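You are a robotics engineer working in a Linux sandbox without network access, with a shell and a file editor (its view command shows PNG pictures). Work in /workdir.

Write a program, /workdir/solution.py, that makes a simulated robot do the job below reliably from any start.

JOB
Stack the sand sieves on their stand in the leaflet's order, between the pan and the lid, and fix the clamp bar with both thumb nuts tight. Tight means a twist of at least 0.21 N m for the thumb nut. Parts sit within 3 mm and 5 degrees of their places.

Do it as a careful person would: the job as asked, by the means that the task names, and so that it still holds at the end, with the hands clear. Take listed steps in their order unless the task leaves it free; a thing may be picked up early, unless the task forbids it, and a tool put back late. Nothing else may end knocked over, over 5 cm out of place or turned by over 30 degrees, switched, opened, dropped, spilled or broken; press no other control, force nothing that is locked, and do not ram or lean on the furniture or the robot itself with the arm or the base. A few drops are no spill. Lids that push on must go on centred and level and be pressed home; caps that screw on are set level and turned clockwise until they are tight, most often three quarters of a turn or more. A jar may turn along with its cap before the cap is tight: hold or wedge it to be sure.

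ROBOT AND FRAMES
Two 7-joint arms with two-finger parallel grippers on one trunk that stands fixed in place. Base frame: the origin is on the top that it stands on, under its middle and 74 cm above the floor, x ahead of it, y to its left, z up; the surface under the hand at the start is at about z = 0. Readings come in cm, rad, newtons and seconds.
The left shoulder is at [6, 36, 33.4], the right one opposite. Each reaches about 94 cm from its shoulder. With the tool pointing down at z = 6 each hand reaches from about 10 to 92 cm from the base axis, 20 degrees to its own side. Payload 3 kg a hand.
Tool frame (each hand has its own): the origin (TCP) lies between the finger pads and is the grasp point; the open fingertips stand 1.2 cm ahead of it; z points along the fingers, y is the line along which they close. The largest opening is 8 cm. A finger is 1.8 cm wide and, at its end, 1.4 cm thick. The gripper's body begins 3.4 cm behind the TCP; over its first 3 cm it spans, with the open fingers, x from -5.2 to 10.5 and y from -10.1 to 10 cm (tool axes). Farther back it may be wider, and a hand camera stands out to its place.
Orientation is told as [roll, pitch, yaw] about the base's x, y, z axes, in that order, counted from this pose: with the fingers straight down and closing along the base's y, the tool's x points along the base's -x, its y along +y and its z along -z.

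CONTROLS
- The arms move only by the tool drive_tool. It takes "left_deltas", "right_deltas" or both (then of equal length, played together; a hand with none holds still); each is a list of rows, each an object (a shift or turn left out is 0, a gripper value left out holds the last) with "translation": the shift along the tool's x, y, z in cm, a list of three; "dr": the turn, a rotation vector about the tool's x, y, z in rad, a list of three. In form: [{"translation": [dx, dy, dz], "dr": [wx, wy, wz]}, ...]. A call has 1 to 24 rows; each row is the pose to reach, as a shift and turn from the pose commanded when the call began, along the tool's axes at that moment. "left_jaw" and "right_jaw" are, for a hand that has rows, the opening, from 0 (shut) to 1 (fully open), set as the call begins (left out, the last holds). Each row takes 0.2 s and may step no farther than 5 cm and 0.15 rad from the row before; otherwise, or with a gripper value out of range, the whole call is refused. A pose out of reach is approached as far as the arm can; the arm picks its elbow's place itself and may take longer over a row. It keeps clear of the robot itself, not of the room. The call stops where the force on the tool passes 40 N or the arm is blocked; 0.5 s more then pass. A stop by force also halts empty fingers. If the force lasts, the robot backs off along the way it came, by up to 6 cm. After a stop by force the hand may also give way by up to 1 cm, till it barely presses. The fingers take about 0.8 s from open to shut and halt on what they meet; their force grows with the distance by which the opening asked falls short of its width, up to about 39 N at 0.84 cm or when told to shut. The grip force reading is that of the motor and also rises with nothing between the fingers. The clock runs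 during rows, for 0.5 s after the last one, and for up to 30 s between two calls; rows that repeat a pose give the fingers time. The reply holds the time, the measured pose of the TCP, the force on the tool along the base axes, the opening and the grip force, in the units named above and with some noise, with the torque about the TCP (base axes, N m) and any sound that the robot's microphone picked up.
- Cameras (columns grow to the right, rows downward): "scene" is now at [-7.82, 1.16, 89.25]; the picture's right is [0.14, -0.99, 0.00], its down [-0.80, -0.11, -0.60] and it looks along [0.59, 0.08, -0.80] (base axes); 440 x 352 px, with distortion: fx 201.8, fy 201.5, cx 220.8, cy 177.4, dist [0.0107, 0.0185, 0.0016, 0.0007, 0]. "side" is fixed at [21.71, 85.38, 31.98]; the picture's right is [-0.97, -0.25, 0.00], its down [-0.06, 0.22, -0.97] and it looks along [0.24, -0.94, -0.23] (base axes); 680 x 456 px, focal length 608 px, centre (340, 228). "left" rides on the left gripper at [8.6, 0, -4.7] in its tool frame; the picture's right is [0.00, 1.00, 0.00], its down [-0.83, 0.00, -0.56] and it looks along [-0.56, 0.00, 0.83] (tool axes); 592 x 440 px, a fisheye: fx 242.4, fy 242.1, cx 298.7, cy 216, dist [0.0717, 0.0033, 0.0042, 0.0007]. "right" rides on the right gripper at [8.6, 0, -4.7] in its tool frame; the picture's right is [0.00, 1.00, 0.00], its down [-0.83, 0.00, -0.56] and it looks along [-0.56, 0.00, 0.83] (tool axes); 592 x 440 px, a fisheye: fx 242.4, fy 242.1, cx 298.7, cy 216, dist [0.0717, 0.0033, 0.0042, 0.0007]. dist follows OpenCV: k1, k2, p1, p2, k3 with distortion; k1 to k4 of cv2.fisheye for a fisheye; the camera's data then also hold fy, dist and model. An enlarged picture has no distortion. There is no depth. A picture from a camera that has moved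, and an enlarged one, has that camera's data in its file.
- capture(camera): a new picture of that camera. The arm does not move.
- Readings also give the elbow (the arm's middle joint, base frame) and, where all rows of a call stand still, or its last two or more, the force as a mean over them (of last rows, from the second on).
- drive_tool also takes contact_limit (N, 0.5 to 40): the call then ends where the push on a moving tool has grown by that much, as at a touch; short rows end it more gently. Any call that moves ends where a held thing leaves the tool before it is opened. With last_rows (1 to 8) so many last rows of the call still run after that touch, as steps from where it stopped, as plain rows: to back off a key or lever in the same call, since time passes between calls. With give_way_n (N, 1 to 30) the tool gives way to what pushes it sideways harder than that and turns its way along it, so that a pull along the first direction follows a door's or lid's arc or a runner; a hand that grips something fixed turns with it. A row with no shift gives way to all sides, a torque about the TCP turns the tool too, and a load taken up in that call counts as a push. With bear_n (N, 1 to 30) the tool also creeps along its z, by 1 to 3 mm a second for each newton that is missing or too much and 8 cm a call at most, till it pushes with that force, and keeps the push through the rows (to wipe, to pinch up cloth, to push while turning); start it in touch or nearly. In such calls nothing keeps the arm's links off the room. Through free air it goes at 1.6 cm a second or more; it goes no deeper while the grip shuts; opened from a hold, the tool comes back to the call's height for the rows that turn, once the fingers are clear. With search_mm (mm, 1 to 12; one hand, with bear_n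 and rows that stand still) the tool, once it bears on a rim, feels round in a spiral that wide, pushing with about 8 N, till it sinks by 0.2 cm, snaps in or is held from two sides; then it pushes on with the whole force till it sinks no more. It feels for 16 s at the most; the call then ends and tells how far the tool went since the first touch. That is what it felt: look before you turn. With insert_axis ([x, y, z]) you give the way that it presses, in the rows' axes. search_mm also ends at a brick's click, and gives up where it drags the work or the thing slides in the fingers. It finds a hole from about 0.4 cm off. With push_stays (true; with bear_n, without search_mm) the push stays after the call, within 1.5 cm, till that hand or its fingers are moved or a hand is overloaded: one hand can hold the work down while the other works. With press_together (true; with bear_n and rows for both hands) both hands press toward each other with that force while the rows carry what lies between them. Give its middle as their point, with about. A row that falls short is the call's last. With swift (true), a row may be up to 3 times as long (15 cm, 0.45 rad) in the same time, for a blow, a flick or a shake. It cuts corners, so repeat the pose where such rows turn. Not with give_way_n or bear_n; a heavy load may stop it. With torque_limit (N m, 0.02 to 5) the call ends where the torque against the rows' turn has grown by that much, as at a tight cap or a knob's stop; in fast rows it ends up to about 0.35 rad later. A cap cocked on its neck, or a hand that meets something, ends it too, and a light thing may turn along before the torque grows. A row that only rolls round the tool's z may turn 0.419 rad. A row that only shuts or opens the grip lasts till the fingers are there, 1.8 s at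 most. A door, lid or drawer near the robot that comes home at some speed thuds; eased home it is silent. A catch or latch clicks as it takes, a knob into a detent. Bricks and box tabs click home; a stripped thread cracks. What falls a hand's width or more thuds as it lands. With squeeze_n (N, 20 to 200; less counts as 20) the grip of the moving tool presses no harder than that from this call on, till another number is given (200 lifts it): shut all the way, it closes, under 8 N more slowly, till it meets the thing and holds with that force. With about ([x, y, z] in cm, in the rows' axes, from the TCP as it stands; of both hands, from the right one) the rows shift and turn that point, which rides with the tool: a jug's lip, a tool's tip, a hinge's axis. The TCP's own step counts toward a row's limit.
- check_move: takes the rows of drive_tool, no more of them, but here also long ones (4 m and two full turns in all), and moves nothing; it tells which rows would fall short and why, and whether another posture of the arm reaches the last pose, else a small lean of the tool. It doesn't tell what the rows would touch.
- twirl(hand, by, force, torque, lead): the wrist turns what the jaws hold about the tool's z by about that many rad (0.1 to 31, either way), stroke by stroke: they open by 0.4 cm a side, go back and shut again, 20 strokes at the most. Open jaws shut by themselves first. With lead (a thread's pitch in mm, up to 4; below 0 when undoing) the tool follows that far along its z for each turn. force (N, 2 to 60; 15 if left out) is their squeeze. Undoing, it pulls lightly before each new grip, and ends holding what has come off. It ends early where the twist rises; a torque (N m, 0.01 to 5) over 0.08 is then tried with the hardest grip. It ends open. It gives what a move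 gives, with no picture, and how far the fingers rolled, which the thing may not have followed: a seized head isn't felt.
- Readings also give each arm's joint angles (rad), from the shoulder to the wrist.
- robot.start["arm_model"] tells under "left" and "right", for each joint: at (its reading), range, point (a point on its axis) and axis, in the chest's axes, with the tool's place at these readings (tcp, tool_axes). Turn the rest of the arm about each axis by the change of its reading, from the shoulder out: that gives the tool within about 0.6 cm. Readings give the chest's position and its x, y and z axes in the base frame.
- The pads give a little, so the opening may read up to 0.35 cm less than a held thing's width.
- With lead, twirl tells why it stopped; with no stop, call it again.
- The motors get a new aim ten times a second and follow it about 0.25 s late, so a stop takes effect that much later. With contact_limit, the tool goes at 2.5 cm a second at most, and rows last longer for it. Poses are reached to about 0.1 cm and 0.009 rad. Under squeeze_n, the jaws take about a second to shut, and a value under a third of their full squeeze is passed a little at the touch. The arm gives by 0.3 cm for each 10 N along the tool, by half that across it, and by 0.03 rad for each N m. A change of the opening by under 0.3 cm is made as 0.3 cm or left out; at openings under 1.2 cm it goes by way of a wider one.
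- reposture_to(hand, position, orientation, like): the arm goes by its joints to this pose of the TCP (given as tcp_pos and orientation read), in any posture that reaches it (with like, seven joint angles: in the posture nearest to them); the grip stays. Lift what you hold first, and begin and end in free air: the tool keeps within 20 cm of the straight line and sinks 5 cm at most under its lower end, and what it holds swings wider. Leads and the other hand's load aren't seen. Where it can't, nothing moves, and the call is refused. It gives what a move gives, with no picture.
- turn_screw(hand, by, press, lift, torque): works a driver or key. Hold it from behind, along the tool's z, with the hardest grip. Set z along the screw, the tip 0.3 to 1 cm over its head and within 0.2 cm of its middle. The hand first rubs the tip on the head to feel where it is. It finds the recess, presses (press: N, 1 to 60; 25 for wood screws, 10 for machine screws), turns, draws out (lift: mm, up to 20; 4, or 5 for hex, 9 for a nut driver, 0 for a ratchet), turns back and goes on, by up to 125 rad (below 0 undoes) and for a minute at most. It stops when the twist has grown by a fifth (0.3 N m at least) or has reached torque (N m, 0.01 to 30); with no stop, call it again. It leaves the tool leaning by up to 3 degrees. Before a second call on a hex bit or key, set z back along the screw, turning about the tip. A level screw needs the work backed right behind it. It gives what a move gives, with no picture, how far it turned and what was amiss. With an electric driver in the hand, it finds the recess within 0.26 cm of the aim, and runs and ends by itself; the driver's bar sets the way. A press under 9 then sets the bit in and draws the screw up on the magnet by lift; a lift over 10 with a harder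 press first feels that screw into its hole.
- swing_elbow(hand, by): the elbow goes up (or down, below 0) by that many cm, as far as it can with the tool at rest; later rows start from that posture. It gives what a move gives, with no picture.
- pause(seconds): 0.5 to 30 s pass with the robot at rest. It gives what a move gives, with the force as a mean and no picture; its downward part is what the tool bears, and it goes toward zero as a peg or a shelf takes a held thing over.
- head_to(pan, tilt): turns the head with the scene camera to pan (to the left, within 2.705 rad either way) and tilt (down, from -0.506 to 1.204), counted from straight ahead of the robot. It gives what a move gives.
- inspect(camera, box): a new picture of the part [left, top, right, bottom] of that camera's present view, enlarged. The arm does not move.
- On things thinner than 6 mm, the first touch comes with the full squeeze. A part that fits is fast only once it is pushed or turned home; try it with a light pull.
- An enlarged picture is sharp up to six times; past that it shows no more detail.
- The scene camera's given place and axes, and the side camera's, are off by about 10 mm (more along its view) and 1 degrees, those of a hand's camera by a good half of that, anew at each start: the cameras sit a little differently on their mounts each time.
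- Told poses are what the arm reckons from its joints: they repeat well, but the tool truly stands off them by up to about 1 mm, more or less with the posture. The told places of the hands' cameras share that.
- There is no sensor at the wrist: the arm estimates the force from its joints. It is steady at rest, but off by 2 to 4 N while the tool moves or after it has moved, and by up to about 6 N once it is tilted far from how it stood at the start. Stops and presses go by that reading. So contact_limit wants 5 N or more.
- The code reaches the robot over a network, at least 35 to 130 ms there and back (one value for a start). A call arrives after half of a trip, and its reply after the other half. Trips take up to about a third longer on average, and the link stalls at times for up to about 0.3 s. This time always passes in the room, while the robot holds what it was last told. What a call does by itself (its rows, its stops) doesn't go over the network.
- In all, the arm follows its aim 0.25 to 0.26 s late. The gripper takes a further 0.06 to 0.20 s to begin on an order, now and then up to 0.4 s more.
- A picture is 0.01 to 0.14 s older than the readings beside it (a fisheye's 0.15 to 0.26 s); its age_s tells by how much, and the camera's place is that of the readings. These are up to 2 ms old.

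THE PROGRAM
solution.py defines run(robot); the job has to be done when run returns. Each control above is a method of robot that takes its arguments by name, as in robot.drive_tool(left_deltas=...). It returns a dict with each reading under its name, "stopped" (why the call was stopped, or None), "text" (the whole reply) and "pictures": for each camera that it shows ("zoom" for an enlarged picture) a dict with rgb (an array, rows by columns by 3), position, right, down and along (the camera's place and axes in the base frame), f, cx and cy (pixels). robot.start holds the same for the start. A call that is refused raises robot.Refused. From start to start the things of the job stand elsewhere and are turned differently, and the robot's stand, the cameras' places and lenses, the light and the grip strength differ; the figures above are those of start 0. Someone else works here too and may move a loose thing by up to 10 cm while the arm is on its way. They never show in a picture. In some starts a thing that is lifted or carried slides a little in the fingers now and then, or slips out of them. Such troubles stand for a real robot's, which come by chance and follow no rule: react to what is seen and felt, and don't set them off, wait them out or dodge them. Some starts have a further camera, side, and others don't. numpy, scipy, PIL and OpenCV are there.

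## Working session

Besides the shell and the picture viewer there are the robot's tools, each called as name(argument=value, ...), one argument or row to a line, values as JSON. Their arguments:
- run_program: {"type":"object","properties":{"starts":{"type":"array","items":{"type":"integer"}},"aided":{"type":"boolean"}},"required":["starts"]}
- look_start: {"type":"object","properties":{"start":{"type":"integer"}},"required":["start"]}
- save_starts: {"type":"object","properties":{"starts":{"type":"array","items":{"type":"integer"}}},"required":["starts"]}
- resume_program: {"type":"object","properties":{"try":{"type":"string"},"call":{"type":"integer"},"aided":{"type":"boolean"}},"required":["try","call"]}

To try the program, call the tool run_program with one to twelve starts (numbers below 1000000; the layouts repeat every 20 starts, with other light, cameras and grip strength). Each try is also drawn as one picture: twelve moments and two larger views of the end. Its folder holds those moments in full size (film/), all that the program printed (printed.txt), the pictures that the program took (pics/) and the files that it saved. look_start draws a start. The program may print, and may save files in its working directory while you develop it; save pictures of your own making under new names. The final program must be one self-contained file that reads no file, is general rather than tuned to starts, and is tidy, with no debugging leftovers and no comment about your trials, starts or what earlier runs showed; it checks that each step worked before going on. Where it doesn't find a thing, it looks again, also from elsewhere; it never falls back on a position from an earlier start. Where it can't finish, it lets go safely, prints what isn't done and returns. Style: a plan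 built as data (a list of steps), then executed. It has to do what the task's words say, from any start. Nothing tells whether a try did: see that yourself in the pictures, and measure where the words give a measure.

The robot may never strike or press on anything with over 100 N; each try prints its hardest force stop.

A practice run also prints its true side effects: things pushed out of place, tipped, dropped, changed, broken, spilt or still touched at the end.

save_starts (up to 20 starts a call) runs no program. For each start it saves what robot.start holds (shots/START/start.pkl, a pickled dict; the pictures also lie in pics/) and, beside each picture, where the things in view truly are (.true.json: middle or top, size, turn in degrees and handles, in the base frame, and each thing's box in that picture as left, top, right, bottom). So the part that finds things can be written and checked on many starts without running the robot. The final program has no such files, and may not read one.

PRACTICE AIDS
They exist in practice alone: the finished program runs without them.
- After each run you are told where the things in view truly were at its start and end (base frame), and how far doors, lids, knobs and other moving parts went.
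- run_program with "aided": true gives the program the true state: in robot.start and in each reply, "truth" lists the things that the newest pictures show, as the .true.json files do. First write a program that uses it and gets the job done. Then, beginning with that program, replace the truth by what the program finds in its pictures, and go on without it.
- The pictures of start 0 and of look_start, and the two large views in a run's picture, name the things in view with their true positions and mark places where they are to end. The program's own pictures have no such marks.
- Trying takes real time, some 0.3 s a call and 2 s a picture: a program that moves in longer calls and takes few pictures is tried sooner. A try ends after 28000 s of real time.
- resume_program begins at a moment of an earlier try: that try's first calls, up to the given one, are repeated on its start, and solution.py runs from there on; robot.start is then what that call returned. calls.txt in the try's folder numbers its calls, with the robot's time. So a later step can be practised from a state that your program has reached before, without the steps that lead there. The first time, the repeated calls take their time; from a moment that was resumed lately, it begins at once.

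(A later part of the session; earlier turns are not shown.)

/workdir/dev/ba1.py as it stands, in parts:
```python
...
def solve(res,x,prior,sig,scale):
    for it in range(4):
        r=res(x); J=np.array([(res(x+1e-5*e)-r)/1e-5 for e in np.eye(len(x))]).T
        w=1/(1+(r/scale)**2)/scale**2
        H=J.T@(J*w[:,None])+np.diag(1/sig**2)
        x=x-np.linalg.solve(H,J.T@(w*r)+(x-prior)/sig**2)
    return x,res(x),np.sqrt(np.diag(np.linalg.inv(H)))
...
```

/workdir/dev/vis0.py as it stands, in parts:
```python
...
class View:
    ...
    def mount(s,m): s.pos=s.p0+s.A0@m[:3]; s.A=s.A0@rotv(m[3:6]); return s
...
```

View /workdir/view/a.png

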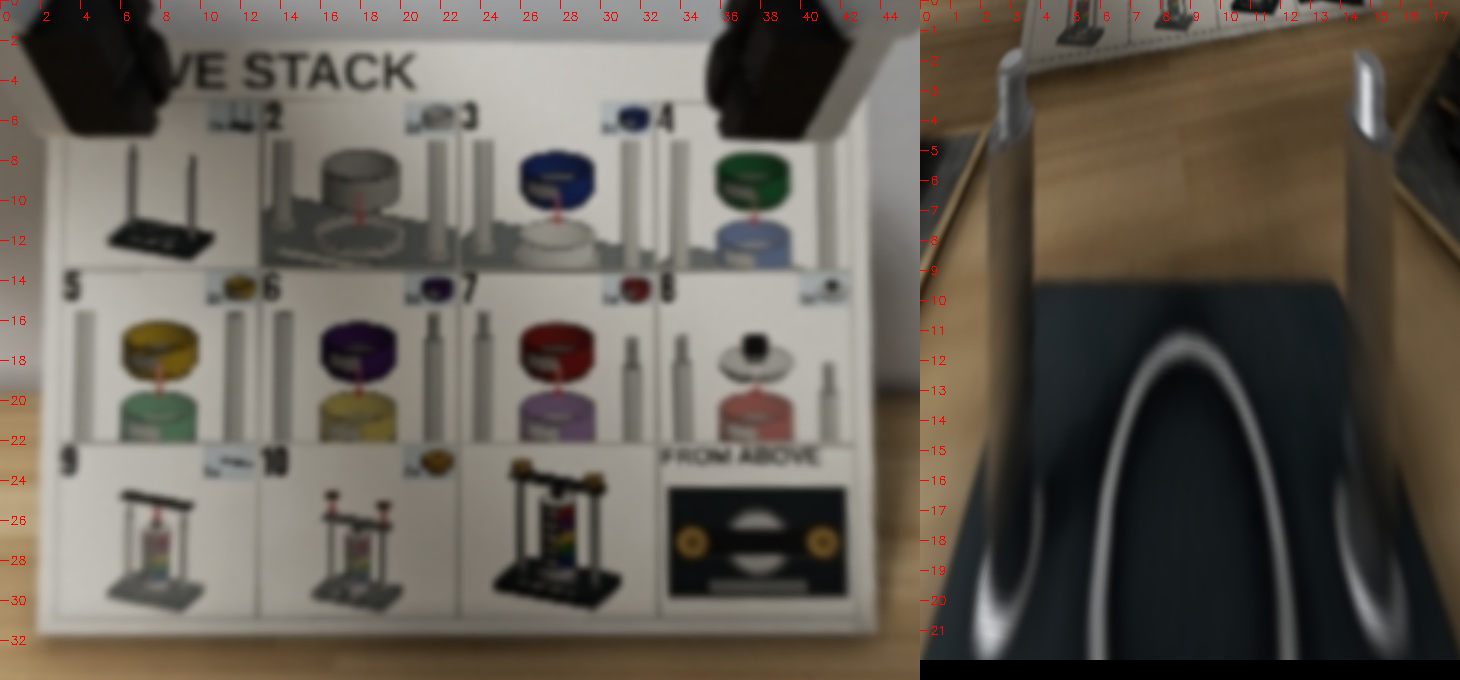

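```bash
cd /workdir; mkdir -p src; cat > src/a_base.py <<'E'
"""Stacks the sand sieves in the leaflet's order and clamps them with the bar and both thumb nuts.

Lengths are in cm, angles in rad and forces in N. Poses are 4 x 4 matrices in the base frame.
A part's own frame has its origin in the middle of its top, with z up.
"""
from dataclasses import dataclass, field

import cv2
import numpy as np
from scipy.spatial.transform import Rotation

# ---------------------------------------------------------------- poses

UP = np.array([0.0, 0.0, 1.0])
FINGERS_DOWN = np.diag([-1.0, 1.0, -1.0])


class Trouble(Exception):
    """A step did not work out; the text tells what was seen or felt."""


def unit(vector):
    return np.asarray(vector, float) / np.linalg.norm(vector)


def wrap(angle, period=2 * np.pi):
    return (angle + period / 2) % period - period / 2


def turn(rotation_vector):
    return cv2.Rodrigues(np.asarray(rotation_vector, float))[0]


def turn_between(first, second):
    """The rotation vector from one pose to another, in the first one's axes."""
    return Rotation.from_matrix(first[:3, :3].T @ second[:3, :3]).as_rotvec()


def pose(position=(0, 0, 0), axes=np.eye(3)):
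    matrix = np.eye(4)
    matrix[:3, :3], matrix[:3, 3] = axes, position
    return matrix


def level(position, yaw=0.0):
    return pose(position, turn(UP * yaw))


def downward(position, heading):
    """The tool pointing down, with its camera standing out towards the heading."""
    return pose(position, turn(UP * (heading + np.pi)) @ FINGERS_DOWN)


def shifted(matrix, shift):
    return pose(matrix[:3, 3] + shift, matrix[:3, :3])


def at_height(matrix, z):
    return shifted(matrix, UP * (z - matrix[2, 3]))


def carry(matrix, points):
    return np.asarray(points, float) @ matrix[:3, :3].T + matrix[:3, 3]


def yaw_of(matrix):
    return np.arctan2(matrix[1, 0], matrix[0, 0])


def tilt_of(matrix):
    return np.arccos(min(1.0, abs(matrix[2, 2])))


def apart(first, second):
    """The horizontal distance between two poses."""
    return np.linalg.norm(first[:2, 3] - second[:2, 3])


def bearing(angle):
    return np.array([np.cos(angle), np.sin(angle), 0.0])


E
cat > src/b_kit.py <<'E'
# ---------------------------------------------------------------- the kit

BOARD_TOP = 0.9
ROD_OFFSET, ROD_RADIUS, ROD_SHOULDER, STUD_TOP = 6.0, 0.7, 16.8, 19.2
STAND_TOP = 2.0
LEAFLET_HALF, LEAFLET_TOP, LEAFLET_LEAN = 21.0, 26.5, np.radians(30)
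LEAFLET_SIEVE_CELLS = [(5, 23.0), (15, 23.0), (-15, 14.2), (-5, 14.2), (5, 14.2)]
LABEL_HALF_ANGLE = 0.47
HUES = {"red": 0, "yellow": 48, "green": 138, "blue": 224, "purple": 274}
GREY = (0.33, 0.34, 0.33)


def circle(radius, z=0.0, x=0.0, count=48, bright=1):
    """Edge points as rows of place and normal; the normal points to the darker side."""
    outward = np.array([bearing(a) for a in np.arange(count) * 2 * np.pi / count])
    return np.c_[outward * radius + [x, 0, z], outward * bright]


def oblong(half_x, y_low, y_high, z=0.0, bright=1):
    long_sides = [[x, y, z, 0, side * bright, 0] for x in np.linspace(-half_x, half_x, 26)[1:-1]
                  for y, side in ((y_low, -1), (y_high, 1))]
    ends = [[side * half_x, y, z, side * bright, 0, 0] for y in np.linspace(y_low, y_high, 8)[1:-1]
            for side in (-1, 1)]
    return np.array(long_sides + ends, float)


def rim(outer, inner, z=0.0):
    return np.vstack([circle(outer, z), circle(inner, z, bright=-1)])


RING = rim(3.2, 2.8, 2.68)
STAND_EDGES = np.vstack([RING, oblong(4.5, -4.6, -3.4, STAND_TOP)]
                        + [circle(0.9, 2.4, side * ROD_OFFSET, 24) for side in (-1, 1)])


@dataclass(eq=False)
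class Kind:
    name: str
    edges: np.ndarray
    tint: tuple                 # weights of red, green and blue under which the edges stand out
    height: float
    radius: float
    grip_width: float
    grip_depth: float           # of the TCP under the part's top
    hue: float = None
    rests_on: float = BOARD_TOP
    half_length: float = 0.0    # of the middle line of a long part


def sieve(colour, tint):
    return Kind(colour + " sieve", rim(2.72, 2.42), tint, 2.65, 2.75, 5.5, 0.45, HUES[colour])


SIEVES = {"blue": sieve("blue", (-0.45, -0.05, 0.9)), "green": sieve("green", (-0.5, 0.9, -0.1)),
          "yellow": sieve("yellow", (0.5, 0.55, -0.75)), "purple": sieve("purple", (0.3, -0.65, 0.75)),
          "red": sieve("red", (0.95, -0.35, -0.3))}
PAN = Kind("pan", rim(2.72, 2.43), GREY, 2.4, 2.75, 5.5, 0.2)
LID = Kind("lid", np.vstack([circle(2.72, -1.88), circle(0.985, -0.22, count=24, bright=-1)]),
           GREY, 2.8, 2.75, 2.0, 0.2)
BAR = Kind("clamp bar", np.vstack([oblong(7.58, -1.18, 1.18, bright=-1)]
                                  + [circle(0.48, 0, side * ROD_OFFSET, 16, -1) for side in (-1, 1)]),
           GREY, 1.3, 1.2, 2.4, 0.1, rests_on=1.6, half_length=6.6)
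NUT = Kind("thumb nut", np.vstack([circle(1.415, count=40), circle(0.413, count=20, bright=-1)]),
           (0.7, 0.3, -0.7), 1.6, 1.45, 2.9, 0.15, 40)


@dataclass(eq=False)
class Part:
    kind: Kind
    pose: np.ndarray = None     # None while it is not known where it is
    label_seen: bool = False
    placed: bool = False


E
cat > src/c_vision.py <<'E'
# ---------------------------------------------------------------- seeing


class View:
    """A picture with its camera. The mount corrects the camera's told place (3) and axes (3)."""

    def __init__(self, picture, mount=np.zeros(6)):
        left, _, right = np.linalg.svd(np.array([picture["right"], picture["down"], picture["along"]]).T)
        self.told = pose(picture["position"], left @ right)
        self.focal = np.array([picture["f"], picture.get("fy", picture["f"])])
        self.centre = np.array([picture["cx"], picture["cy"]])
        self.fisheye = picture["dist"] if picture.get("model") == "fisheye" else None
        self.image = cv2.GaussianBlur(picture["rgb"].astype(np.float32), (0, 0), 0.7)
        self.size = np.array(self.image.shape[1::-1])
        self.camera = None
        self.remount(mount)

    def remount(self, mount):
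        self.camera = self.told @ pose(mount[:3], turn(mount[3:]))
        return self

    def project(self, points):
        ray = (points - self.camera[:3, 3]) @ self.camera[:3, :3]
        if self.fisheye is None:
            return ray[..., :2] / np.maximum(ray[..., 2:], 0.1) * self.focal + self.centre
        side = np.hypot(ray[..., 0], ray[..., 1]) + 1e-9
        angle = np.arctan2(side, ray[..., 2])
        bent = angle * np.polyval([*self.fisheye[::-1], 1], angle ** 2)
        return ray[..., :2] * (bent / side)[..., None] * self.focal + self.centre

    def shows(self, pixels, border=3):
        inside = np.all((pixels > border) & (pixels < self.size - border), -1)
        if self.fisheye is not None:
            inside &= np.linalg.norm((pixels - self.centre) / self.focal, axis=-1) < 1.15
        return inside

    def sample(self, pixels):
        pixels = np.atleast_2d(np.clip(pixels, -9, 9999) - 0.5).astype(np.float32)
        grid = pixels if pixels.ndim == 3 else pixels[None]
        colours = cv2.remap(self.image, grid, None, cv2.INTER_LINEAR, borderMode=cv2.BORDER_REPLICATE)
        return colours.reshape(*pixels.shape[:-1], 3)

    def colours(self, points):
        return self.sample(self.project(points))

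    def from_above(self, middle, half, z, cell):
        """The level plane at z as a picture (x down the rows, y along them), and what of it is in view."""
        steps = np.arange(-round(half / cell), round(half / cell) + 1) * cell
        x, y = np.meshgrid(middle[0] + steps, middle[1] + steps, indexing="ij")
        pixels = self.project(np.dstack([x, y, np.full_like(x, z)]))
        return self.sample(pixels), self.shows(pixels), np.dstack([x, y])


def hue_and_saturation(colours):
    hsv = cv2.cvtColor(np.float32(colours).reshape(1, -1, 3) / 255, cv2.COLOR_RGB2HSV)
    return hsv[0, :, 0].reshape(np.shape(colours)[:-1]), hsv[0, :, 1].reshape(np.shape(colours)[:-1])


def behind_posts(view, points, posts):
    """Which points are hidden by upright cylinders, each given as (x, y, radius, bottom, top)."""
    sight = view.camera[:3, 3] - points
    hidden = np.zeros(len(points), bool)
    for x, y, radius, bottom, top in posts:
        nearest = np.sum(([x, y] - points[:, :2]) * sight[:, :2], 1) / np.sum(sight[:, :2] ** 2, 1)
        low, high = (np.clip((z - points[:, 2]) / sight[:, 2], 0, 1) for z in (bottom, top))
        passing = points[:, :2] + np.clip(nearest, low, high)[:, None] * sight[:, :2]
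        hidden |= (np.linalg.norm(passing - [x, y], axis=1) < radius) & (high > 0)
    return hidden


class EdgeTrace:
    """The edges that a picture shows within reach of where a model expects them."""

    def __init__(self, view, edges, place, tint, reach, hidden=None):
        points, normals = carry(place, edges[:, :3]), edges[:, 3:] @ place[:3, :3].T
        pixels = view.project(points)
        along = view.project(points + 0.01 * np.cross(place[:3, 2], normals)) - pixels
        across = np.c_[along[:, 1], -along[:, 0]] / (np.linalg.norm(along, axis=1)[:, None] + 1e-12)
        across *= np.sign(np.sum((view.project(points + 0.01 * normals) - pixels) * across, 1))[:, None]
        self.scale = np.median(np.linalg.norm(along, axis=1)) / 0.01
        span = int(np.clip(reach * self.scale, 2, 60))
        offsets = np.arange(-span - 1.5, span + 1.6, 0.5)
        profile = view.sample(pixels[:, None] + offsets[None, :, None] * across[:, None]) @ np.float32(tint)
        drop, offsets = profile[:, :-2] - profile[:, 2:], offsets[1:-1]
        peaks = (drop[:, 1:-1] >= drop[:, :-2]) & (drop[:, 1:-1] > drop[:, 2:])
        best = np.argmax(peaks * drop[:, 1:-1] * np.exp(-(offsets[1:-1] / span) ** 2), 1) + 1
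        before, peak, after = (drop[np.arange(len(best)), best + k] for k in (-1, 0, 1))
        between = np.clip(0.5 * (before - after) / np.minimum(before - 2 * peak + after, -1e-6), -1, 1)
        self.expected = view.shows(pixels, span)
        if hidden is not None:
            self.expected &= ~hidden(view, points)
        self.found = self.expected & (peak > 0.8 + 0.015 * np.abs(profile).mean(1)) & peaks.any(1)
        self.view, self.points, self.across = view, edges[self.found, :3], across[self.found]
        self.pixels = (pixels + (offsets[best] + between / 2)[:, None] * across)[self.found]

    def misses(self, place):
        """How far the model's edges lie off the picture's, in pixels."""
        return np.sum((self.view.project(carry(place, self.points)) - self.pixels) * self.across, 1)

    def agreement(self, place):
        close = np.abs(self.misses(place)) < max(0.7, 0.035 * self.scale)
        return close.sum() / max(self.expected.sum(), 0.3 * len(self.expected))


def settle(misses, values, spread, tolerance):
    """Robust least squares, drawn to zero values with the given spreads."""
    for _ in range(4):
        now = misses(values)
        slopes = np.array([(misses(values + 1e-5 * e) - now) / 1e-5 for e in np.eye(len(values))]).T
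        weights = 1 / (tolerance ** 2 + now ** 2)
        normal = slopes.T @ (slopes * weights[:, None]) + np.diag(spread ** -2.0)
        values = values - np.linalg.solve(normal, slopes.T @ (weights * now) + values / spread ** 2)
    return values


def nudged(place, change):
    return pose(place[:3, 3] + change[:3], turn(change[3:]) @ place[:3, :3])


def fit(views, edges, tint, guess, spread, reaches=(0.25, 0.15, 0.08, 0.08), hidden=None):
    """The pose at which the edges match the views, and the share of them that does.

    spread tells how far x, y, z and the turns about them may differ from the guess.
    """
    spread, change = np.maximum(spread, 1e-5), np.zeros(6)
    for reach in reaches:
        traces = [EdgeTrace(view, edges, nudged(guess, change), tint, reach, hidden) for view in views]
        change = settle(lambda c: np.concatenate([t.misses(nudged(guess, c)) for t in traces]),
                        change, spread, max(0.5, 0.2 * reach * traces[0].scale))
    place = nudged(guess, change)
    return place, np.mean([trace.agreement(place) for trace in traces])


def spot(view, edges, tint, middle, half, z, yaws=(0.0,), count=1, cell=0.1):
    """The best matches of a level model with its origin at z, in a square: (score, pose), best first."""
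    margin = int(np.linalg.norm(edges[:, :2], axis=1).max() / cell) + 2
    scores = 0
    for height in np.unique(edges[:, 2]):
        colours, shown, places = view.from_above(middle, half + margin * cell, z + height, cell)
        shade = cv2.GaussianBlur(colours @ np.float32(tint), (0, 0), 0.8)
        slopes = np.array(np.gradient(shade))
        slopes *= shown / (np.hypot(*slopes) + 0.7 + 0.025 * colours.mean(2))
        layer = []
        for yaw in yaws:
            rows = edges[edges[:, 2] == height].reshape(-1, 3) @ turn(UP * yaw).T
            kernel = np.zeros((2 * margin + 1, 2 * margin + 1, 2), np.float32)
            np.add.at(kernel, tuple((np.round(rows[::2, :2] / cell).astype(int) + margin).T), -rows[1::2, :2])
            layer.append(sum(cv2.filter2D(np.float32(slopes[k]), -1, kernel[..., k]) for k in (0, 1)))
        scores = scores + np.array(layer)[:, margin:-margin, margin:-margin] / len(edges)
    best, places = scores.max(0), places[margin:-margin, margin:-margin]
    matches = []
    for _ in range(count):
        i, j = np.unravel_index(best.argmax(), best.shape)
        matches.append((best[i, j], level([*places[i, j], z], yaws[scores[:, i, j].argmax()])))
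        best[np.linalg.norm(places - places[i, j], axis=2) < 2.0] = -1
    return matches


def looks_like(view, kind, place):
    """Whether the colours at a pose are those of this kind of part."""
    def median(radius, z=0.0):
        return np.median(view.colours(carry(place, circle(radius, z)[:, :3])), 0)

    if kind is BAR:
        face = np.median(view.colours(carry(place, oblong(5, -0.6, 0.6)[:, :3])), 0)
        return np.ptp(face) < 12 + 0.15 * face.max() and face.max() < 130
    if kind is LID:
        disc = median(2.3, -1.85)
        return hue_and_saturation(disc)[1] < 0.25 and median(0.5, -0.3).mean() < 0.65 * disc.mean()
    hue, saturation = hue_and_saturation(median(0.95 if kind is NUT else 2.57))
    if kind is PAN:
        return saturation < 0.22 and median(0.5).mean() > 0.4 * median(2.57).mean()
    return saturation > 0.3 and abs(wrap(hue - kind.hue, 360)) < 24


def find_parts(view, kind, middle, half, count=1, z=None):
    """Upright parts of a kind within a square, as (agreement, pose), best first."""
    z = kind.rests_on + kind.height if z is None else z
    yaws = np.radians(np.arange(0, 180, 3)) if kind is BAR else (0.0,)
    slant = 0.08 if kind is BAR else 0
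    spread = np.array([0.5, 0.5, 0.4, slant, slant, 0.05 if kind is BAR else 0])
    found = []
    for score, guess in spot(view, kind.edges, kind.tint, middle, half, z, yaws, count + 3,
                             0.1 if half < 8 else 0.15):
        if score > 0.12:
            place, agreement = fit([view], kind.edges, kind.tint, guess, spread,
                                   (0.5, 0.35, 0.25, 0.15, 0.1, 0.08))
            if agreement > 0.55 and looks_like(view, kind, place):
                if all(apart(place, other) > 1.5 for _, other in found):
                    found.append((agreement, place))
    return sorted(found, key=lambda match: -match[0])[:count]


def rod_posts(stand):
    return [(*carry(stand, [side * ROD_OFFSET, 0, 0])[:2], ROD_RADIUS + 0.08, 0, STUD_TOP) for side in (-1, 1)]


def fit_stand(views, guess, posts=(), rise=0.0, reaches=(0.25, 0.15, 0.08, 0.08)):
    posts = [*posts, *rod_posts(guess)]
    return fit(views, STAND_EDGES, GREY, guess, np.array([0.5, 0.5, rise, 0, 0, 0.05]), reaches,
               lambda view, points: behind_posts(view, points, posts))


def find_stand(view, middle, half, stack_top=0.0):
    """The stand's pose (x along its rods) and the share of its edges that match."""
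    best = (None, 0.0)
    for _, ring in spot(view, RING[:48] if stack_top else RING, GREY, middle, half, 0.0, count=4, cell=0.12):
        scores, yaws = [], np.radians(np.arange(0, 360, 2))
        for yaw in yaws:
            sides = [view.colours(carry(level(ring[:3, 3], yaw), STAND_EDGES[:, :3] + k * STAND_EDGES[:, 3:]))
                     for k in (-0.15, 0.15)]
            scores.append(np.tanh(np.log((sides[0].sum(1) + 9) / (sides[1].sum(1) + 9))).mean())
        guess = level(ring[:3, 3], yaws[np.argmax(scores)])
        stack = [(*ring[:2, 3], 2.8, 0, stack_top)] if stack_top else []
        best = max(best, fit_stand([view], guess, stack, 0.5, (0.35, 0.25, 0.15, 0.1)), key=lambda m: m[1])
    return best


def label_heading(view, place):
    """Where a sieve's two labels face (to within a half turn), and whether an end of one was in view."""
    towards = view.camera[:3, 3] - place[:3, 3]
    angles = np.arctan2(towards[1], towards[0]) + np.radians(np.arange(-62, 62.1, 0.5))
    wall = np.array([[place[:3, 3] + 2.76 * bearing(a) - UP * depth for a in angles]
                     for depth in np.linspace(0.65, 1.45, 9)])
    colours = view.colours(wall)
    paper = np.clip((0.6 - np.percentile(hue_and_saturation(colours)[1], 30, axis=0)) / 0.25, 0, 1)
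    headings = np.radians(np.arange(0, 180, 0.5))
    covered = np.abs(wrap(angles - headings[:, None], np.pi)) < LABEL_HALF_ANGLE
    wrong = np.abs(covered - paper).mean(1)
    best = headings[wrong < wrong.min() + 1e-4]
    return np.angle(np.exp(2j * best).mean()) / 2, paper.mean() > 0.05 and wrong.min() < 0.12


def find_leaflet(view):
    """The middle of the leaflet's lower edge, with x pointing behind it, and how well it matched."""
    cell, reach = 0.25, 100
    colours, shown, places = view.from_above((50, 0), 55, 0.2, cell)
    saturation = hue_and_saturation(colours)[1]
    paper = np.float32((saturation < 0.25) & (colours.mean(2) > 0.55 * np.median(colours.mean(2)[shown])) & shown)
    paper[places[..., 0] < 35] = 0
    x, y = (np.mgrid[-reach:reach + 1, -reach:reach + 1] * cell)
    best = (None, -1.0)
    for yaw in np.radians(np.arange(-30, 30.1, 1)):
        behind, aside = x * np.cos(yaw) + y * np.sin(yaw), np.abs(y * np.cos(yaw) - x * np.sin(yaw))
        strip = (behind > 0) & (behind < 0.8)
        sheet, ends = strip & (aside < LEAFLET_HALF), strip & (np.abs(aside - LEAFLET_HALF - 1.5) < 1.5)
        table = (behind < 0) & (behind > -0.8) & (aside < LEAFLET_HALF)
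        scores = cv2.filter2D(paper, -1, np.float32(1.0 * sheet - ends - table) / sheet.sum())
        if scores.max() > best[1]:
            best = (level([*places[np.unravel_index(scores.argmax(), scores.shape)], 0], yaw), scores.max())
    return best


def on_leaflet(leaflet, to_right, upward):
    return carry(leaflet, np.stack([upward * np.sin(LEAFLET_LEAN), -to_right, upward * np.cos(LEAFLET_LEAN)], -1))


def read_leaflet(view, leaflet):
    """The sieves' colours in the order of the leaflet's steps, or None where they can't be made out."""
    order, patch = [], np.mgrid[-2:2.01:0.1, -1.6:1.61:0.1]
    for to_right, upward in LEAFLET_SIEVE_CELLS:
        hue, saturation = hue_and_saturation(view.colours(on_leaflet(leaflet, to_right + patch[0], upward + patch[1])))
        shares = {name: np.mean((np.abs(wrap(hue - HUES[name], 360)) < 24) & (saturation > 0.45)) for name in HUES}
        order.append(max(shares, key=shares.get))
        if shares[order[-1]] < 0.25:
            return None
    return order if len(set(order)) == len(SIEVES) else None


E
cat > dev/util.py <<'E'
import json,glob,time,pickle,sys
import numpy as np, cv2
np.set_printoptions(precision=2,suppress=True,linewidth=200)
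def src(*names):
    g={}
    exec(compile(''.join(open(f).read() for f in sorted(glob.glob('/workdir/src/*.py'))),'all','exec'),g); return g
def load(path):
    d=json.load(open(path.replace('.png','.json'))); d['rgb']=cv2.imread(path)[:,:,::-1].copy(); return d
def draw(v,pts,scale=1,im=None,col=(0,0,255)):
    if im is None: im=cv2.resize(np.clip(v.image,0,255).astype(np.uint8),None,fx=scale,fy=scale,interpolation=cv2.INTER_CUBIC)[:,:,::-1].copy()
    for p in v.project(pts):
        if np.all(abs(p)<5000): cv2.circle(im,tuple(int(x) for x in ((p*scale-0.5)*16)),12,col,-1,cv2.LINE_AA,4)
    return im
def sheet(ims,cols,path):
    h=max(i.shape[0] for i in ims); w=max(i.shape[1] for i in ims)
    W=np.zeros((h*((len(ims)+cols-1)//cols),w*cols,3),np.uint8)
    for k,i in enumerate(ims): W[h*(k//cols):h*(k//cols)+i.shape[0],w*(k%cols):w*(k%cols)+i.shape[1]]=i
    cv2.imwrite(path,W)
E
cat > dev/t_det.py <<'E'
sys=__import__('sys'); sys.path.insert(0,'dev')
from util import *
globals().update(src())
for s in (0,9,17):
    T=json.load(open(f'shots/{s}/pics/000_scene.true.json'))['things']
    def tr(n): return [t for t in T if t['name']==n]
    for arm in ('left','right'):
        F=sorted(glob.glob(f'runs/008_start{s}/pics/*_{arm}.png'))[1:]
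        m=np.load(f'dev/mount_{s}{arm[0].upper()}.npy') if (s,arm)!=(9,'left') else np.zeros(6)
        for f in F[:5:2]:
            v=View(load(f),m); t=time.time(); out=[]
            for k,n in ([(k,k.name) for k in SIEVES.values()] if arm=='left' else [(PAN,'sieve pan'),(LID,'sieve lid'),(BAR,'clamp bar'),(NUT,'thumb nut')]):
                r=find_parts(v,k,(35,25 if arm=='left' else -25),25,len(tr(n)))
                for a,p in r:
                    e=min((p[:2,3]-x['centre'][:2] for x in tr(n)),key=np.linalg.norm)
                    lab=''
                    if arm=='left':
                        h,ok=label_heading(v,p); lab=f" L{np.degrees(wrap(h-np.radians(tr(n)[0]['yaw']+90),np.pi)):.0f}{'' if ok else '?'}"
                    out.append(f"{n[:6] if arm=='left' else k.name} {a:.2f} {np.linalg.norm(e):.2f} z{p[2,3]:.2f}{lab}")
                if len(r)<len(tr(n)): out.append(n+' MISSING')
            p,a=find_stand(v,(32,0),20); x=tr('sieve stand')[0]
            out.append(f"stand {a:.2f} {np.linalg.norm(p[:2,3]-x['centre'][:2]):.2f} {np.degrees(wrap(yaw_of(p)-np.radians(x['yaw']))):.1f}")
            p,a=find_leaflet(v); x=tr('sieve leaflet')[0]
            out.append(f"leaf {a:.2f} {carry(p,[9.65,0,0])[:2]-x['centre'][:2]} {read_leaflet(v,p)}")
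            print(s,arm,' | '.join(out),'%.1fs'%(time.time()-t))
E
python3 dev/t_det.py
```

```text
0 left blue s 0.59 0.28 z3.95 L7 | green  1.00 0.28 z3.55 L47 | yellow 0.80 0.19 z3.73 L2? | purple 0.96 0.29 z3.61 L60? | red si 0.94 0.07 z3.64 L-1? | stand 0.98 0.51 -0.7 | leaf 0.83 [21.3  33.33] None 1.6s
0 left blue s 0.61 0.29 z3.83 L2 | green  1.00 0.28 z3.58 L25 | yellow 0.97 0.17 z3.65 L-1 | purple 0.79 0.37 z3.71 L17? | red si 0.88 0.10 z3.62 L-3? | stand 0.91 0.56 -0.6 | leaf 0.81 [21.3  36.58] None 1.6s
0 left blue s 0.86 0.10 z3.59 L-5? | green sieve MISSING | yellow 0.99 0.24 z3.64 L-1? | purple 0.68 0.31 z3.58 L-4? | red si 0.97 0.14 z3.64 L-0? | stand 0.95 0.52 -0.7 | leaf 0.54 [-17.95  32.25] None 1.8s
0 right pan 0.94 0.08 z3.10 | lid 0.90 0.11 z3.66 | clamp bar MISSING | thumb nut 0.85 0.06 z2.48 | thumb nut 0.83 0.25 z2.81 | stand 0.95 0.11 0.3 | leaf 0.96 [0.3 0. ] None 2.6s
0 right pan 0.80 0.10 z3.18 | lid 1.00 0.10 z3.59 | clamp bar MISSING | thumb nut 0.88 0.11 z2.62 | thumb nut 0.72 0.16 z2.71 | stand 0.42 0.14 -0.1 | leaf 0.99 [0.05 0.  ] None 2.4s
0 right pan 0.76 0.11 z3.06 | lid 0.89 0.19 z3.78 | clamp bar MISSING | thumb nut 0.85 0.08 z2.65 | thumb nut 0.80 0.04 z2.50 | stand 0.90 0.15 0.5 | leaf 0.53 [ -0.2 -16. ] None 2.4s
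9 left blue s 0.81 0.82 z4.55 L1 | green sieve MISSING | yellow 0.81 0.81 z4.48 L-1 | purple 0.98 0.81 z4.68 L54? | red si 0.97 0.80 z4.62 L-1? | stand 0.98 0.84 -0.6 | leaf 0.93 [22.55 34.95] None 1.5s
9 left blue s 0.62 0.75 z4.26 L-3 | green  1.00 0.83 z4.66 L23? | yellow 0.98 0.85 z4.63 L0 | purple 0.92 0.92 z4.57 L6? | red si 0.94 0.87 z4.62 L-2? | stand 0.98 0.96 -0.7 | leaf 1.00 [22.3 39.7] None 1.4s
9 left blue s 0.96 0.87 z4.58 L-74? | green sieve MISSING | yellow 1.00 0.77 z4.73 L16 | purple 0.72 0.80 z4.40 L-3? | red si 0.99 0.88 z4.59 L0? | stand 0.96 0.71 -0.6 | leaf 0.86 [-17.45  45.45] None 1.4s
9 right pan 0.88 0.24 z3.28 | lid 0.90 0.15 z3.76 | clamp bar MISSING | thumb nut 0.80 0.16 z2.81 | thumb nut 0.78 0.23 z2.68 | stand 0.97 0.55 0.3 | leaf 0.98 [-0.2   0.45] None 2.0s
9 right pan 0.77 0.28 z3.38 | lid 1.00 0.17 z3.74 | clamp bar 0.63 1.24 z4.16 | thumb nut 0.80 0.04 z2.68 | thumb nut 0.67 0.40 z2.97 | stand 0.79 0.58 0.2 | leaf 0.99 [-0.45  0.7 ] None 2.1s
9 right pan 0.68 0.20 z3.24 | lid 0.89 0.36 z3.95 | clamp bar MISSING | thumb nut 0.82 0.17 z2.70 | thumb nut 0.75 0.13 z2.68 | stand 0.89 0.67 0.7 | leaf 0.69 [-17.45 -14.8 ] None 2.4s
17 left blue s 0.58 0.11 z3.75 L15? | green sieve MISSING | yellow 0.56 0.31 z3.79 L-1? | purple 0.95 0.16 z3.46 L76? | red si 0.71 0.12 z3.59 L0? | stand 0.96 0.36 0.3 | leaf 0.63 [ 0.38 -0.02] None 1.4s
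17 left blue sieve MISSING | green  1.00 0.17 z3.44 L-42? | yellow 0.82 0.14 z3.54 L-2? | purple 0.76 0.14 z3.47 L11? | red si 0.70 0.10 z3.52 L-1? | stand 0.81 0.33 0.2 | leaf 0.74 [22.4 25.9] None 1.4s
17 left blue s 0.72 0.05 z3.57 L2? | green sieve MISSING | yellow 0.90 0.11 z3.56 L4? | purple sieve MISSING | red si 0.60 0.13 z3.72 L-1? | stand 0.82 0.30 0.1 | leaf 0.45 [-17.1   19.65] None 1.2s
17 right pan 0.88 0.31 z3.26 | lid 0.92 0.30 z3.80 | clamp bar MISSING | thumb nut 0.92 0.18 z2.62 | thumb nut 0.90 0.01 z2.86 | stand 0.96 0.62 1.0 | leaf 0.92 [-0.61 -0.11] None 2.1s
17 right pan 0.78 0.37 z3.32 | lid 0.90 0.32 z3.65 | clamp bar 0.62 0.43 z4.03 | thumb nut 0.88 0.12 z2.60 | thumb nut 0.83 0.25 z2.74 | stand 0.83 0.66 1.1 | leaf 0.93 [-0.61  0.89] None 2.3s
17 right pan 0.76 0.28 z3.21 | lid 0.85 0.46 z3.94 | clamp bar 0.61 23.45 z2.64 | thumb nut 0.90 0.19 z2.59 | thumb nut 0.88 0.09 z2.57 | stand 0.95 0.72 1.0 | leaf 0.51 [ -1.61 -16.36] None 2.2s
```

```bash
cd /workdir && ls -la . src dev runs | head -120 && cat src/a_base.py src/b_kit.py
```

```text
.:
total 44
drwxr-xr-x  9 agent agent 4096 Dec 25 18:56 .
drwxr-xr-x 22 root  root  4096 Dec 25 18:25 ..
drwxr-xr-x  2 agent agent 4096 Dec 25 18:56 dev
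drwxr-xr-x  2 agent agent 4096 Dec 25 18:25 pics
drwxr-xr-x 11 agent agent 4096 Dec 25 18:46 runs
drwxr-xr-x 22 agent agent 4096 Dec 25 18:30 shots
-rw-r--r--  1 agent agent 5781 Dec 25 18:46 solution.py
drwxr-xr-x  2 agent agent 4096 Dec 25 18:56 src
drwxr-xr-x  3 agent agent 4096 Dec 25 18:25 start0
drwxr-xr-x  2 agent agent 4096 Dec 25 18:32 view

dev:
total 80
drwxr-xr-x 2 agent agent 4096 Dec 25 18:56 .
drwxr-xr-x 9 agent agent 4096 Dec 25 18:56 ..
-rw-r--r-- 1 agent agent 2477 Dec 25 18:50 ba0.py
-rw-r--r-- 1 agent agent 4320 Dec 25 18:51 ba1.py
-rw-r--r-- 1 agent agent 1459 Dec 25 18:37 base.py
-rw-r--r-- 1 agent agent 1365 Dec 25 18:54 geo1.py
-rw-r--r-- 1 agent agent 1984 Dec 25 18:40 kin.py
-rw-r--r-- 1 agent agent  411 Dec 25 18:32 mont.py
-rw-r--r-- 1 agent agent  176 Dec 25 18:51 mount_0L.npy
-rw-r--r-- 1 agent agent  176 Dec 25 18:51 mount_0R.npy
-rw-r--r-- 1 agent agent  176 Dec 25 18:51 mount_17L.npy
-rw-r--r-- 1 agent agent  176 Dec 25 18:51 mount_17R.npy
-rw-r--r-- 1 agent agent  176 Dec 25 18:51 mount_9L.npy
-rw-r--r-- 1 agent agent  176 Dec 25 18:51 mount_9R.npy
-rw-r--r-- 1 agent agent 1686 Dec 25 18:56 t_det.py
-rw-r--r-- 1 agent agent  577 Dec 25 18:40 t_ik.py
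-rw-r--r-- 1 agent agent  842 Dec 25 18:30 tab.py
-rw-r--r-- 1 agent agent 1014 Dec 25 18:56 util.py
-rw-r--r-- 1 agent agent 3014 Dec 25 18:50 vis0.py

runs:
total 44
drwxr-xr-x 11 agent agent 4096 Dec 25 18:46 .
drwxr-xr-x  9 agent agent 4096 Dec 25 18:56 ..
drwxr-xr-x  3 agent agent 4096 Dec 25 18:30 002_start1
drwxr-xr-x  4 agent agent 4096 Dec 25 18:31 003_start0
drwxr-xr-x  4 agent agent 4096 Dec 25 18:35 004_start0
drwxr-xr-x  4 agent agent 4096 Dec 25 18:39 005_start13
drwxr-xr-x  4 agent agent 4096 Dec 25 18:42 006_start13
drwxr-xr-x  4 agent agent 4096 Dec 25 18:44 007_start13
drwxr-xr-x  4 agent agent 4096 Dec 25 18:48 008_start0
drwxr-xr-x  4 agent agent 4096 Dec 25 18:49 008_start17
drwxr-xr-x  4 agent agent 4096 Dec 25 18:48 008_start9

src:
total 32
drwxr-xr-x 2 agent agent  4096 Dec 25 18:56 .
drwxr-xr-x 9 agent agent  4096 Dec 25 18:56 ..
-rw-r--r-- 1 agent agent  2128 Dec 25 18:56 a_base.py
-rw-r--r-- 1 agent agent  2987 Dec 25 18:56 b_kit.py
-rw-r--r-- 1 agent agent 14352 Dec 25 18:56 c_vision.py
"""Stacks the sand sieves in the leaflet's order and clamps them with the bar and both thumb nuts.

Lengths are in cm, angles in rad and forces in N. Poses are 4 x 4 matrices in the base frame.
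A part's own frame has its origin in the middle of its top, with z up.
"""
from dataclasses import dataclass, field

import cv2
import numpy as np
from scipy.spatial.transform import Rotation

# ---------------------------------------------------------------- poses

UP = np.array([0.0, 0.0, 1.0])
FINGERS_DOWN = np.diag([-1.0, 1.0, -1.0])


class Trouble(Exception):
    """A step did not work out; the text tells what was seen or felt."""


def unit(vector):
    return np.asarray(vector, float) / np.linalg.norm(vector)


def wrap(angle, period=2 * np.pi):
    return (angle + period / 2) % period - period / 2


def turn(rotation_vector):
    return cv2.Rodrigues(np.asarray(rotation_vector, float))[0]


def turn_between(first, second):
    """The rotation vector from one pose to another, in the first one's axes."""
    return Rotation.from_matrix(first[:3, :3].T @ second[:3, :3]).as_rotvec()


def pose(position=(0, 0, 0), axes=np.eye(3)):
    matrix = np.eye(4)
    matrix[:3, :3], matrix[:3, 3] = axes, position
    return matrix


def level(position, yaw=0.0):
    return pose(position, turn(UP * yaw))


def downward(position, heading):
    """The tool pointing down, with its camera standing out towards the heading."""
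    return pose(position, turn(UP * (heading + np.pi)) @ FINGERS_DOWN)


def shifted(matrix, shift):
    return pose(matrix[:3, 3] + shift, matrix[:3, :3])


def at_height(matrix, z):
    return shifted(matrix, UP * (z - matrix[2, 3]))


def carry(matrix, points):
    return np.asarray(points, float) @ matrix[:3, :3].T + matrix[:3, 3]


def yaw_of(matrix):
    return np.arctan2(matrix[1, 0], matrix[0, 0])


def tilt_of(matrix):
    return np.arccos(min(1.0, abs(matrix[2, 2])))


def apart(first, second):
    """The horizontal distance between two poses."""
    return np.linalg.norm(first[:2, 3] - second[:2, 3])


def bearing(angle):
    return np.array([np.cos(angle), np.sin(angle), 0.0])


# ---------------------------------------------------------------- the kit

BOARD_TOP = 0.9
ROD_OFFSET, ROD_RADIUS, ROD_SHOULDER, STUD_TOP = 6.0, 0.7, 16.8, 19.2
STAND_TOP = 2.0
LEAFLET_HALF, LEAFLET_TOP, LEAFLET_LEAN = 21.0, 26.5, np.radians(30)
LEAFLET_SIEVE_CELLS = [(5, 23.0), (15, 23.0), (-15, 14.2), (-5, 14.2), (5, 14.2)]
LABEL_HALF_ANGLE = 0.47
HUES = {"red": 0, "yellow": 48, "green": 138, "blue": 224, "purple": 274}
GREY = (0.33, 0.34, 0.33)


def circle(radius, z=0.0, x=0.0, count=48, bright=1):
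    """Edge points as rows of place and normal; the normal points to the darker side."""
    outward = np.array([bearing(a) for a in np.arange(count) * 2 * np.pi / count])
    return np.c_[outward * radius + [x, 0, z], outward * bright]


def oblong(half_x, y_low, y_high, z=0.0, bright=1):
    long_sides = [[x, y, z, 0, side * bright, 0] for x in np.linspace(-half_x, half_x, 26)[1:-1]
                  for y, side in ((y_low, -1), (y_high, 1))]
    ends = [[side * half_x, y, z, side * bright, 0, 0] for y in np.linspace(y_low, y_high, 8)[1:-1]
            for side in (-1, 1)]
    return np.array(long_sides + ends, float)


def rim(outer, inner, z=0.0):
    return np.vstack([circle(outer, z), circle(inner, z, bright=-1)])


RING = rim(3.2, 2.8, 2.68)
STAND_EDGES = np.vstack([RING, oblong(4.5, -4.6, -3.4, STAND_TOP)]
                        + [circle(0.9, 2.4, side * ROD_OFFSET, 24) for side in (-1, 1)])


@dataclass(eq=False)
class Kind:
    name: str
    edges: np.ndarray
    tint: tuple                 # weights of red, green and blue under which the edges stand out
    height: float
    radius: float
    grip_width: float
    grip_depth: float           # of the TCP under the part's top
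    hue: float = None
    rests_on: float = BOARD_TOP
    half_length: float = 0.0    # of the middle line of a long part


def sieve(colour, tint):
    return Kind(colour + " sieve", rim(2.72, 2.42), tint, 2.65, 2.75, 5.5, 0.45, HUES[colour])


SIEVES = {"blue": sieve("blue", (-0.45, -0.05, 0.9)), "green": sieve("green", (-0.5, 0.9, -0.1)),
          "yellow": sieve("yellow", (0.5, 0.55, -0.75)), "purple": sieve("purple", (0.3, -0.65, 0.75)),
          "red": sieve("red", (0.95, -0.35, -0.3))}
PAN = Kind("pan", rim(2.72, 2.43), GREY, 2.4, 2.75, 5.5, 0.2)
LID = Kind("lid", np.vstack([circle(2.72, -1.88), circle(0.985, -0.22, count=24, bright=-1)]),
           GREY, 2.8, 2.75, 2.0, 0.2)
BAR = Kind("clamp bar", np.vstack([oblong(7.58, -1.18, 1.18, bright=-1)]
                                  + [circle(0.48, 0, side * ROD_OFFSET, 16, -1) for side in (-1, 1)]),
           GREY, 1.3, 1.2, 2.4, 0.1, rests_on=1.6, half_length=6.6)
NUT = Kind("thumb nut", np.vstack([circle(1.415, count=40), circle(0.413, count=20, bright=-1)]),
           (0.7, 0.3, -0.7), 1.6, 1.45, 2.9, 0.15, 40)


@dataclass(eq=False)
class Part:
    kind: Kind
    pose: np.ndarray = None     # None while it is not known where it is
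    label_seen: bool = False
    placed: bool = False
```

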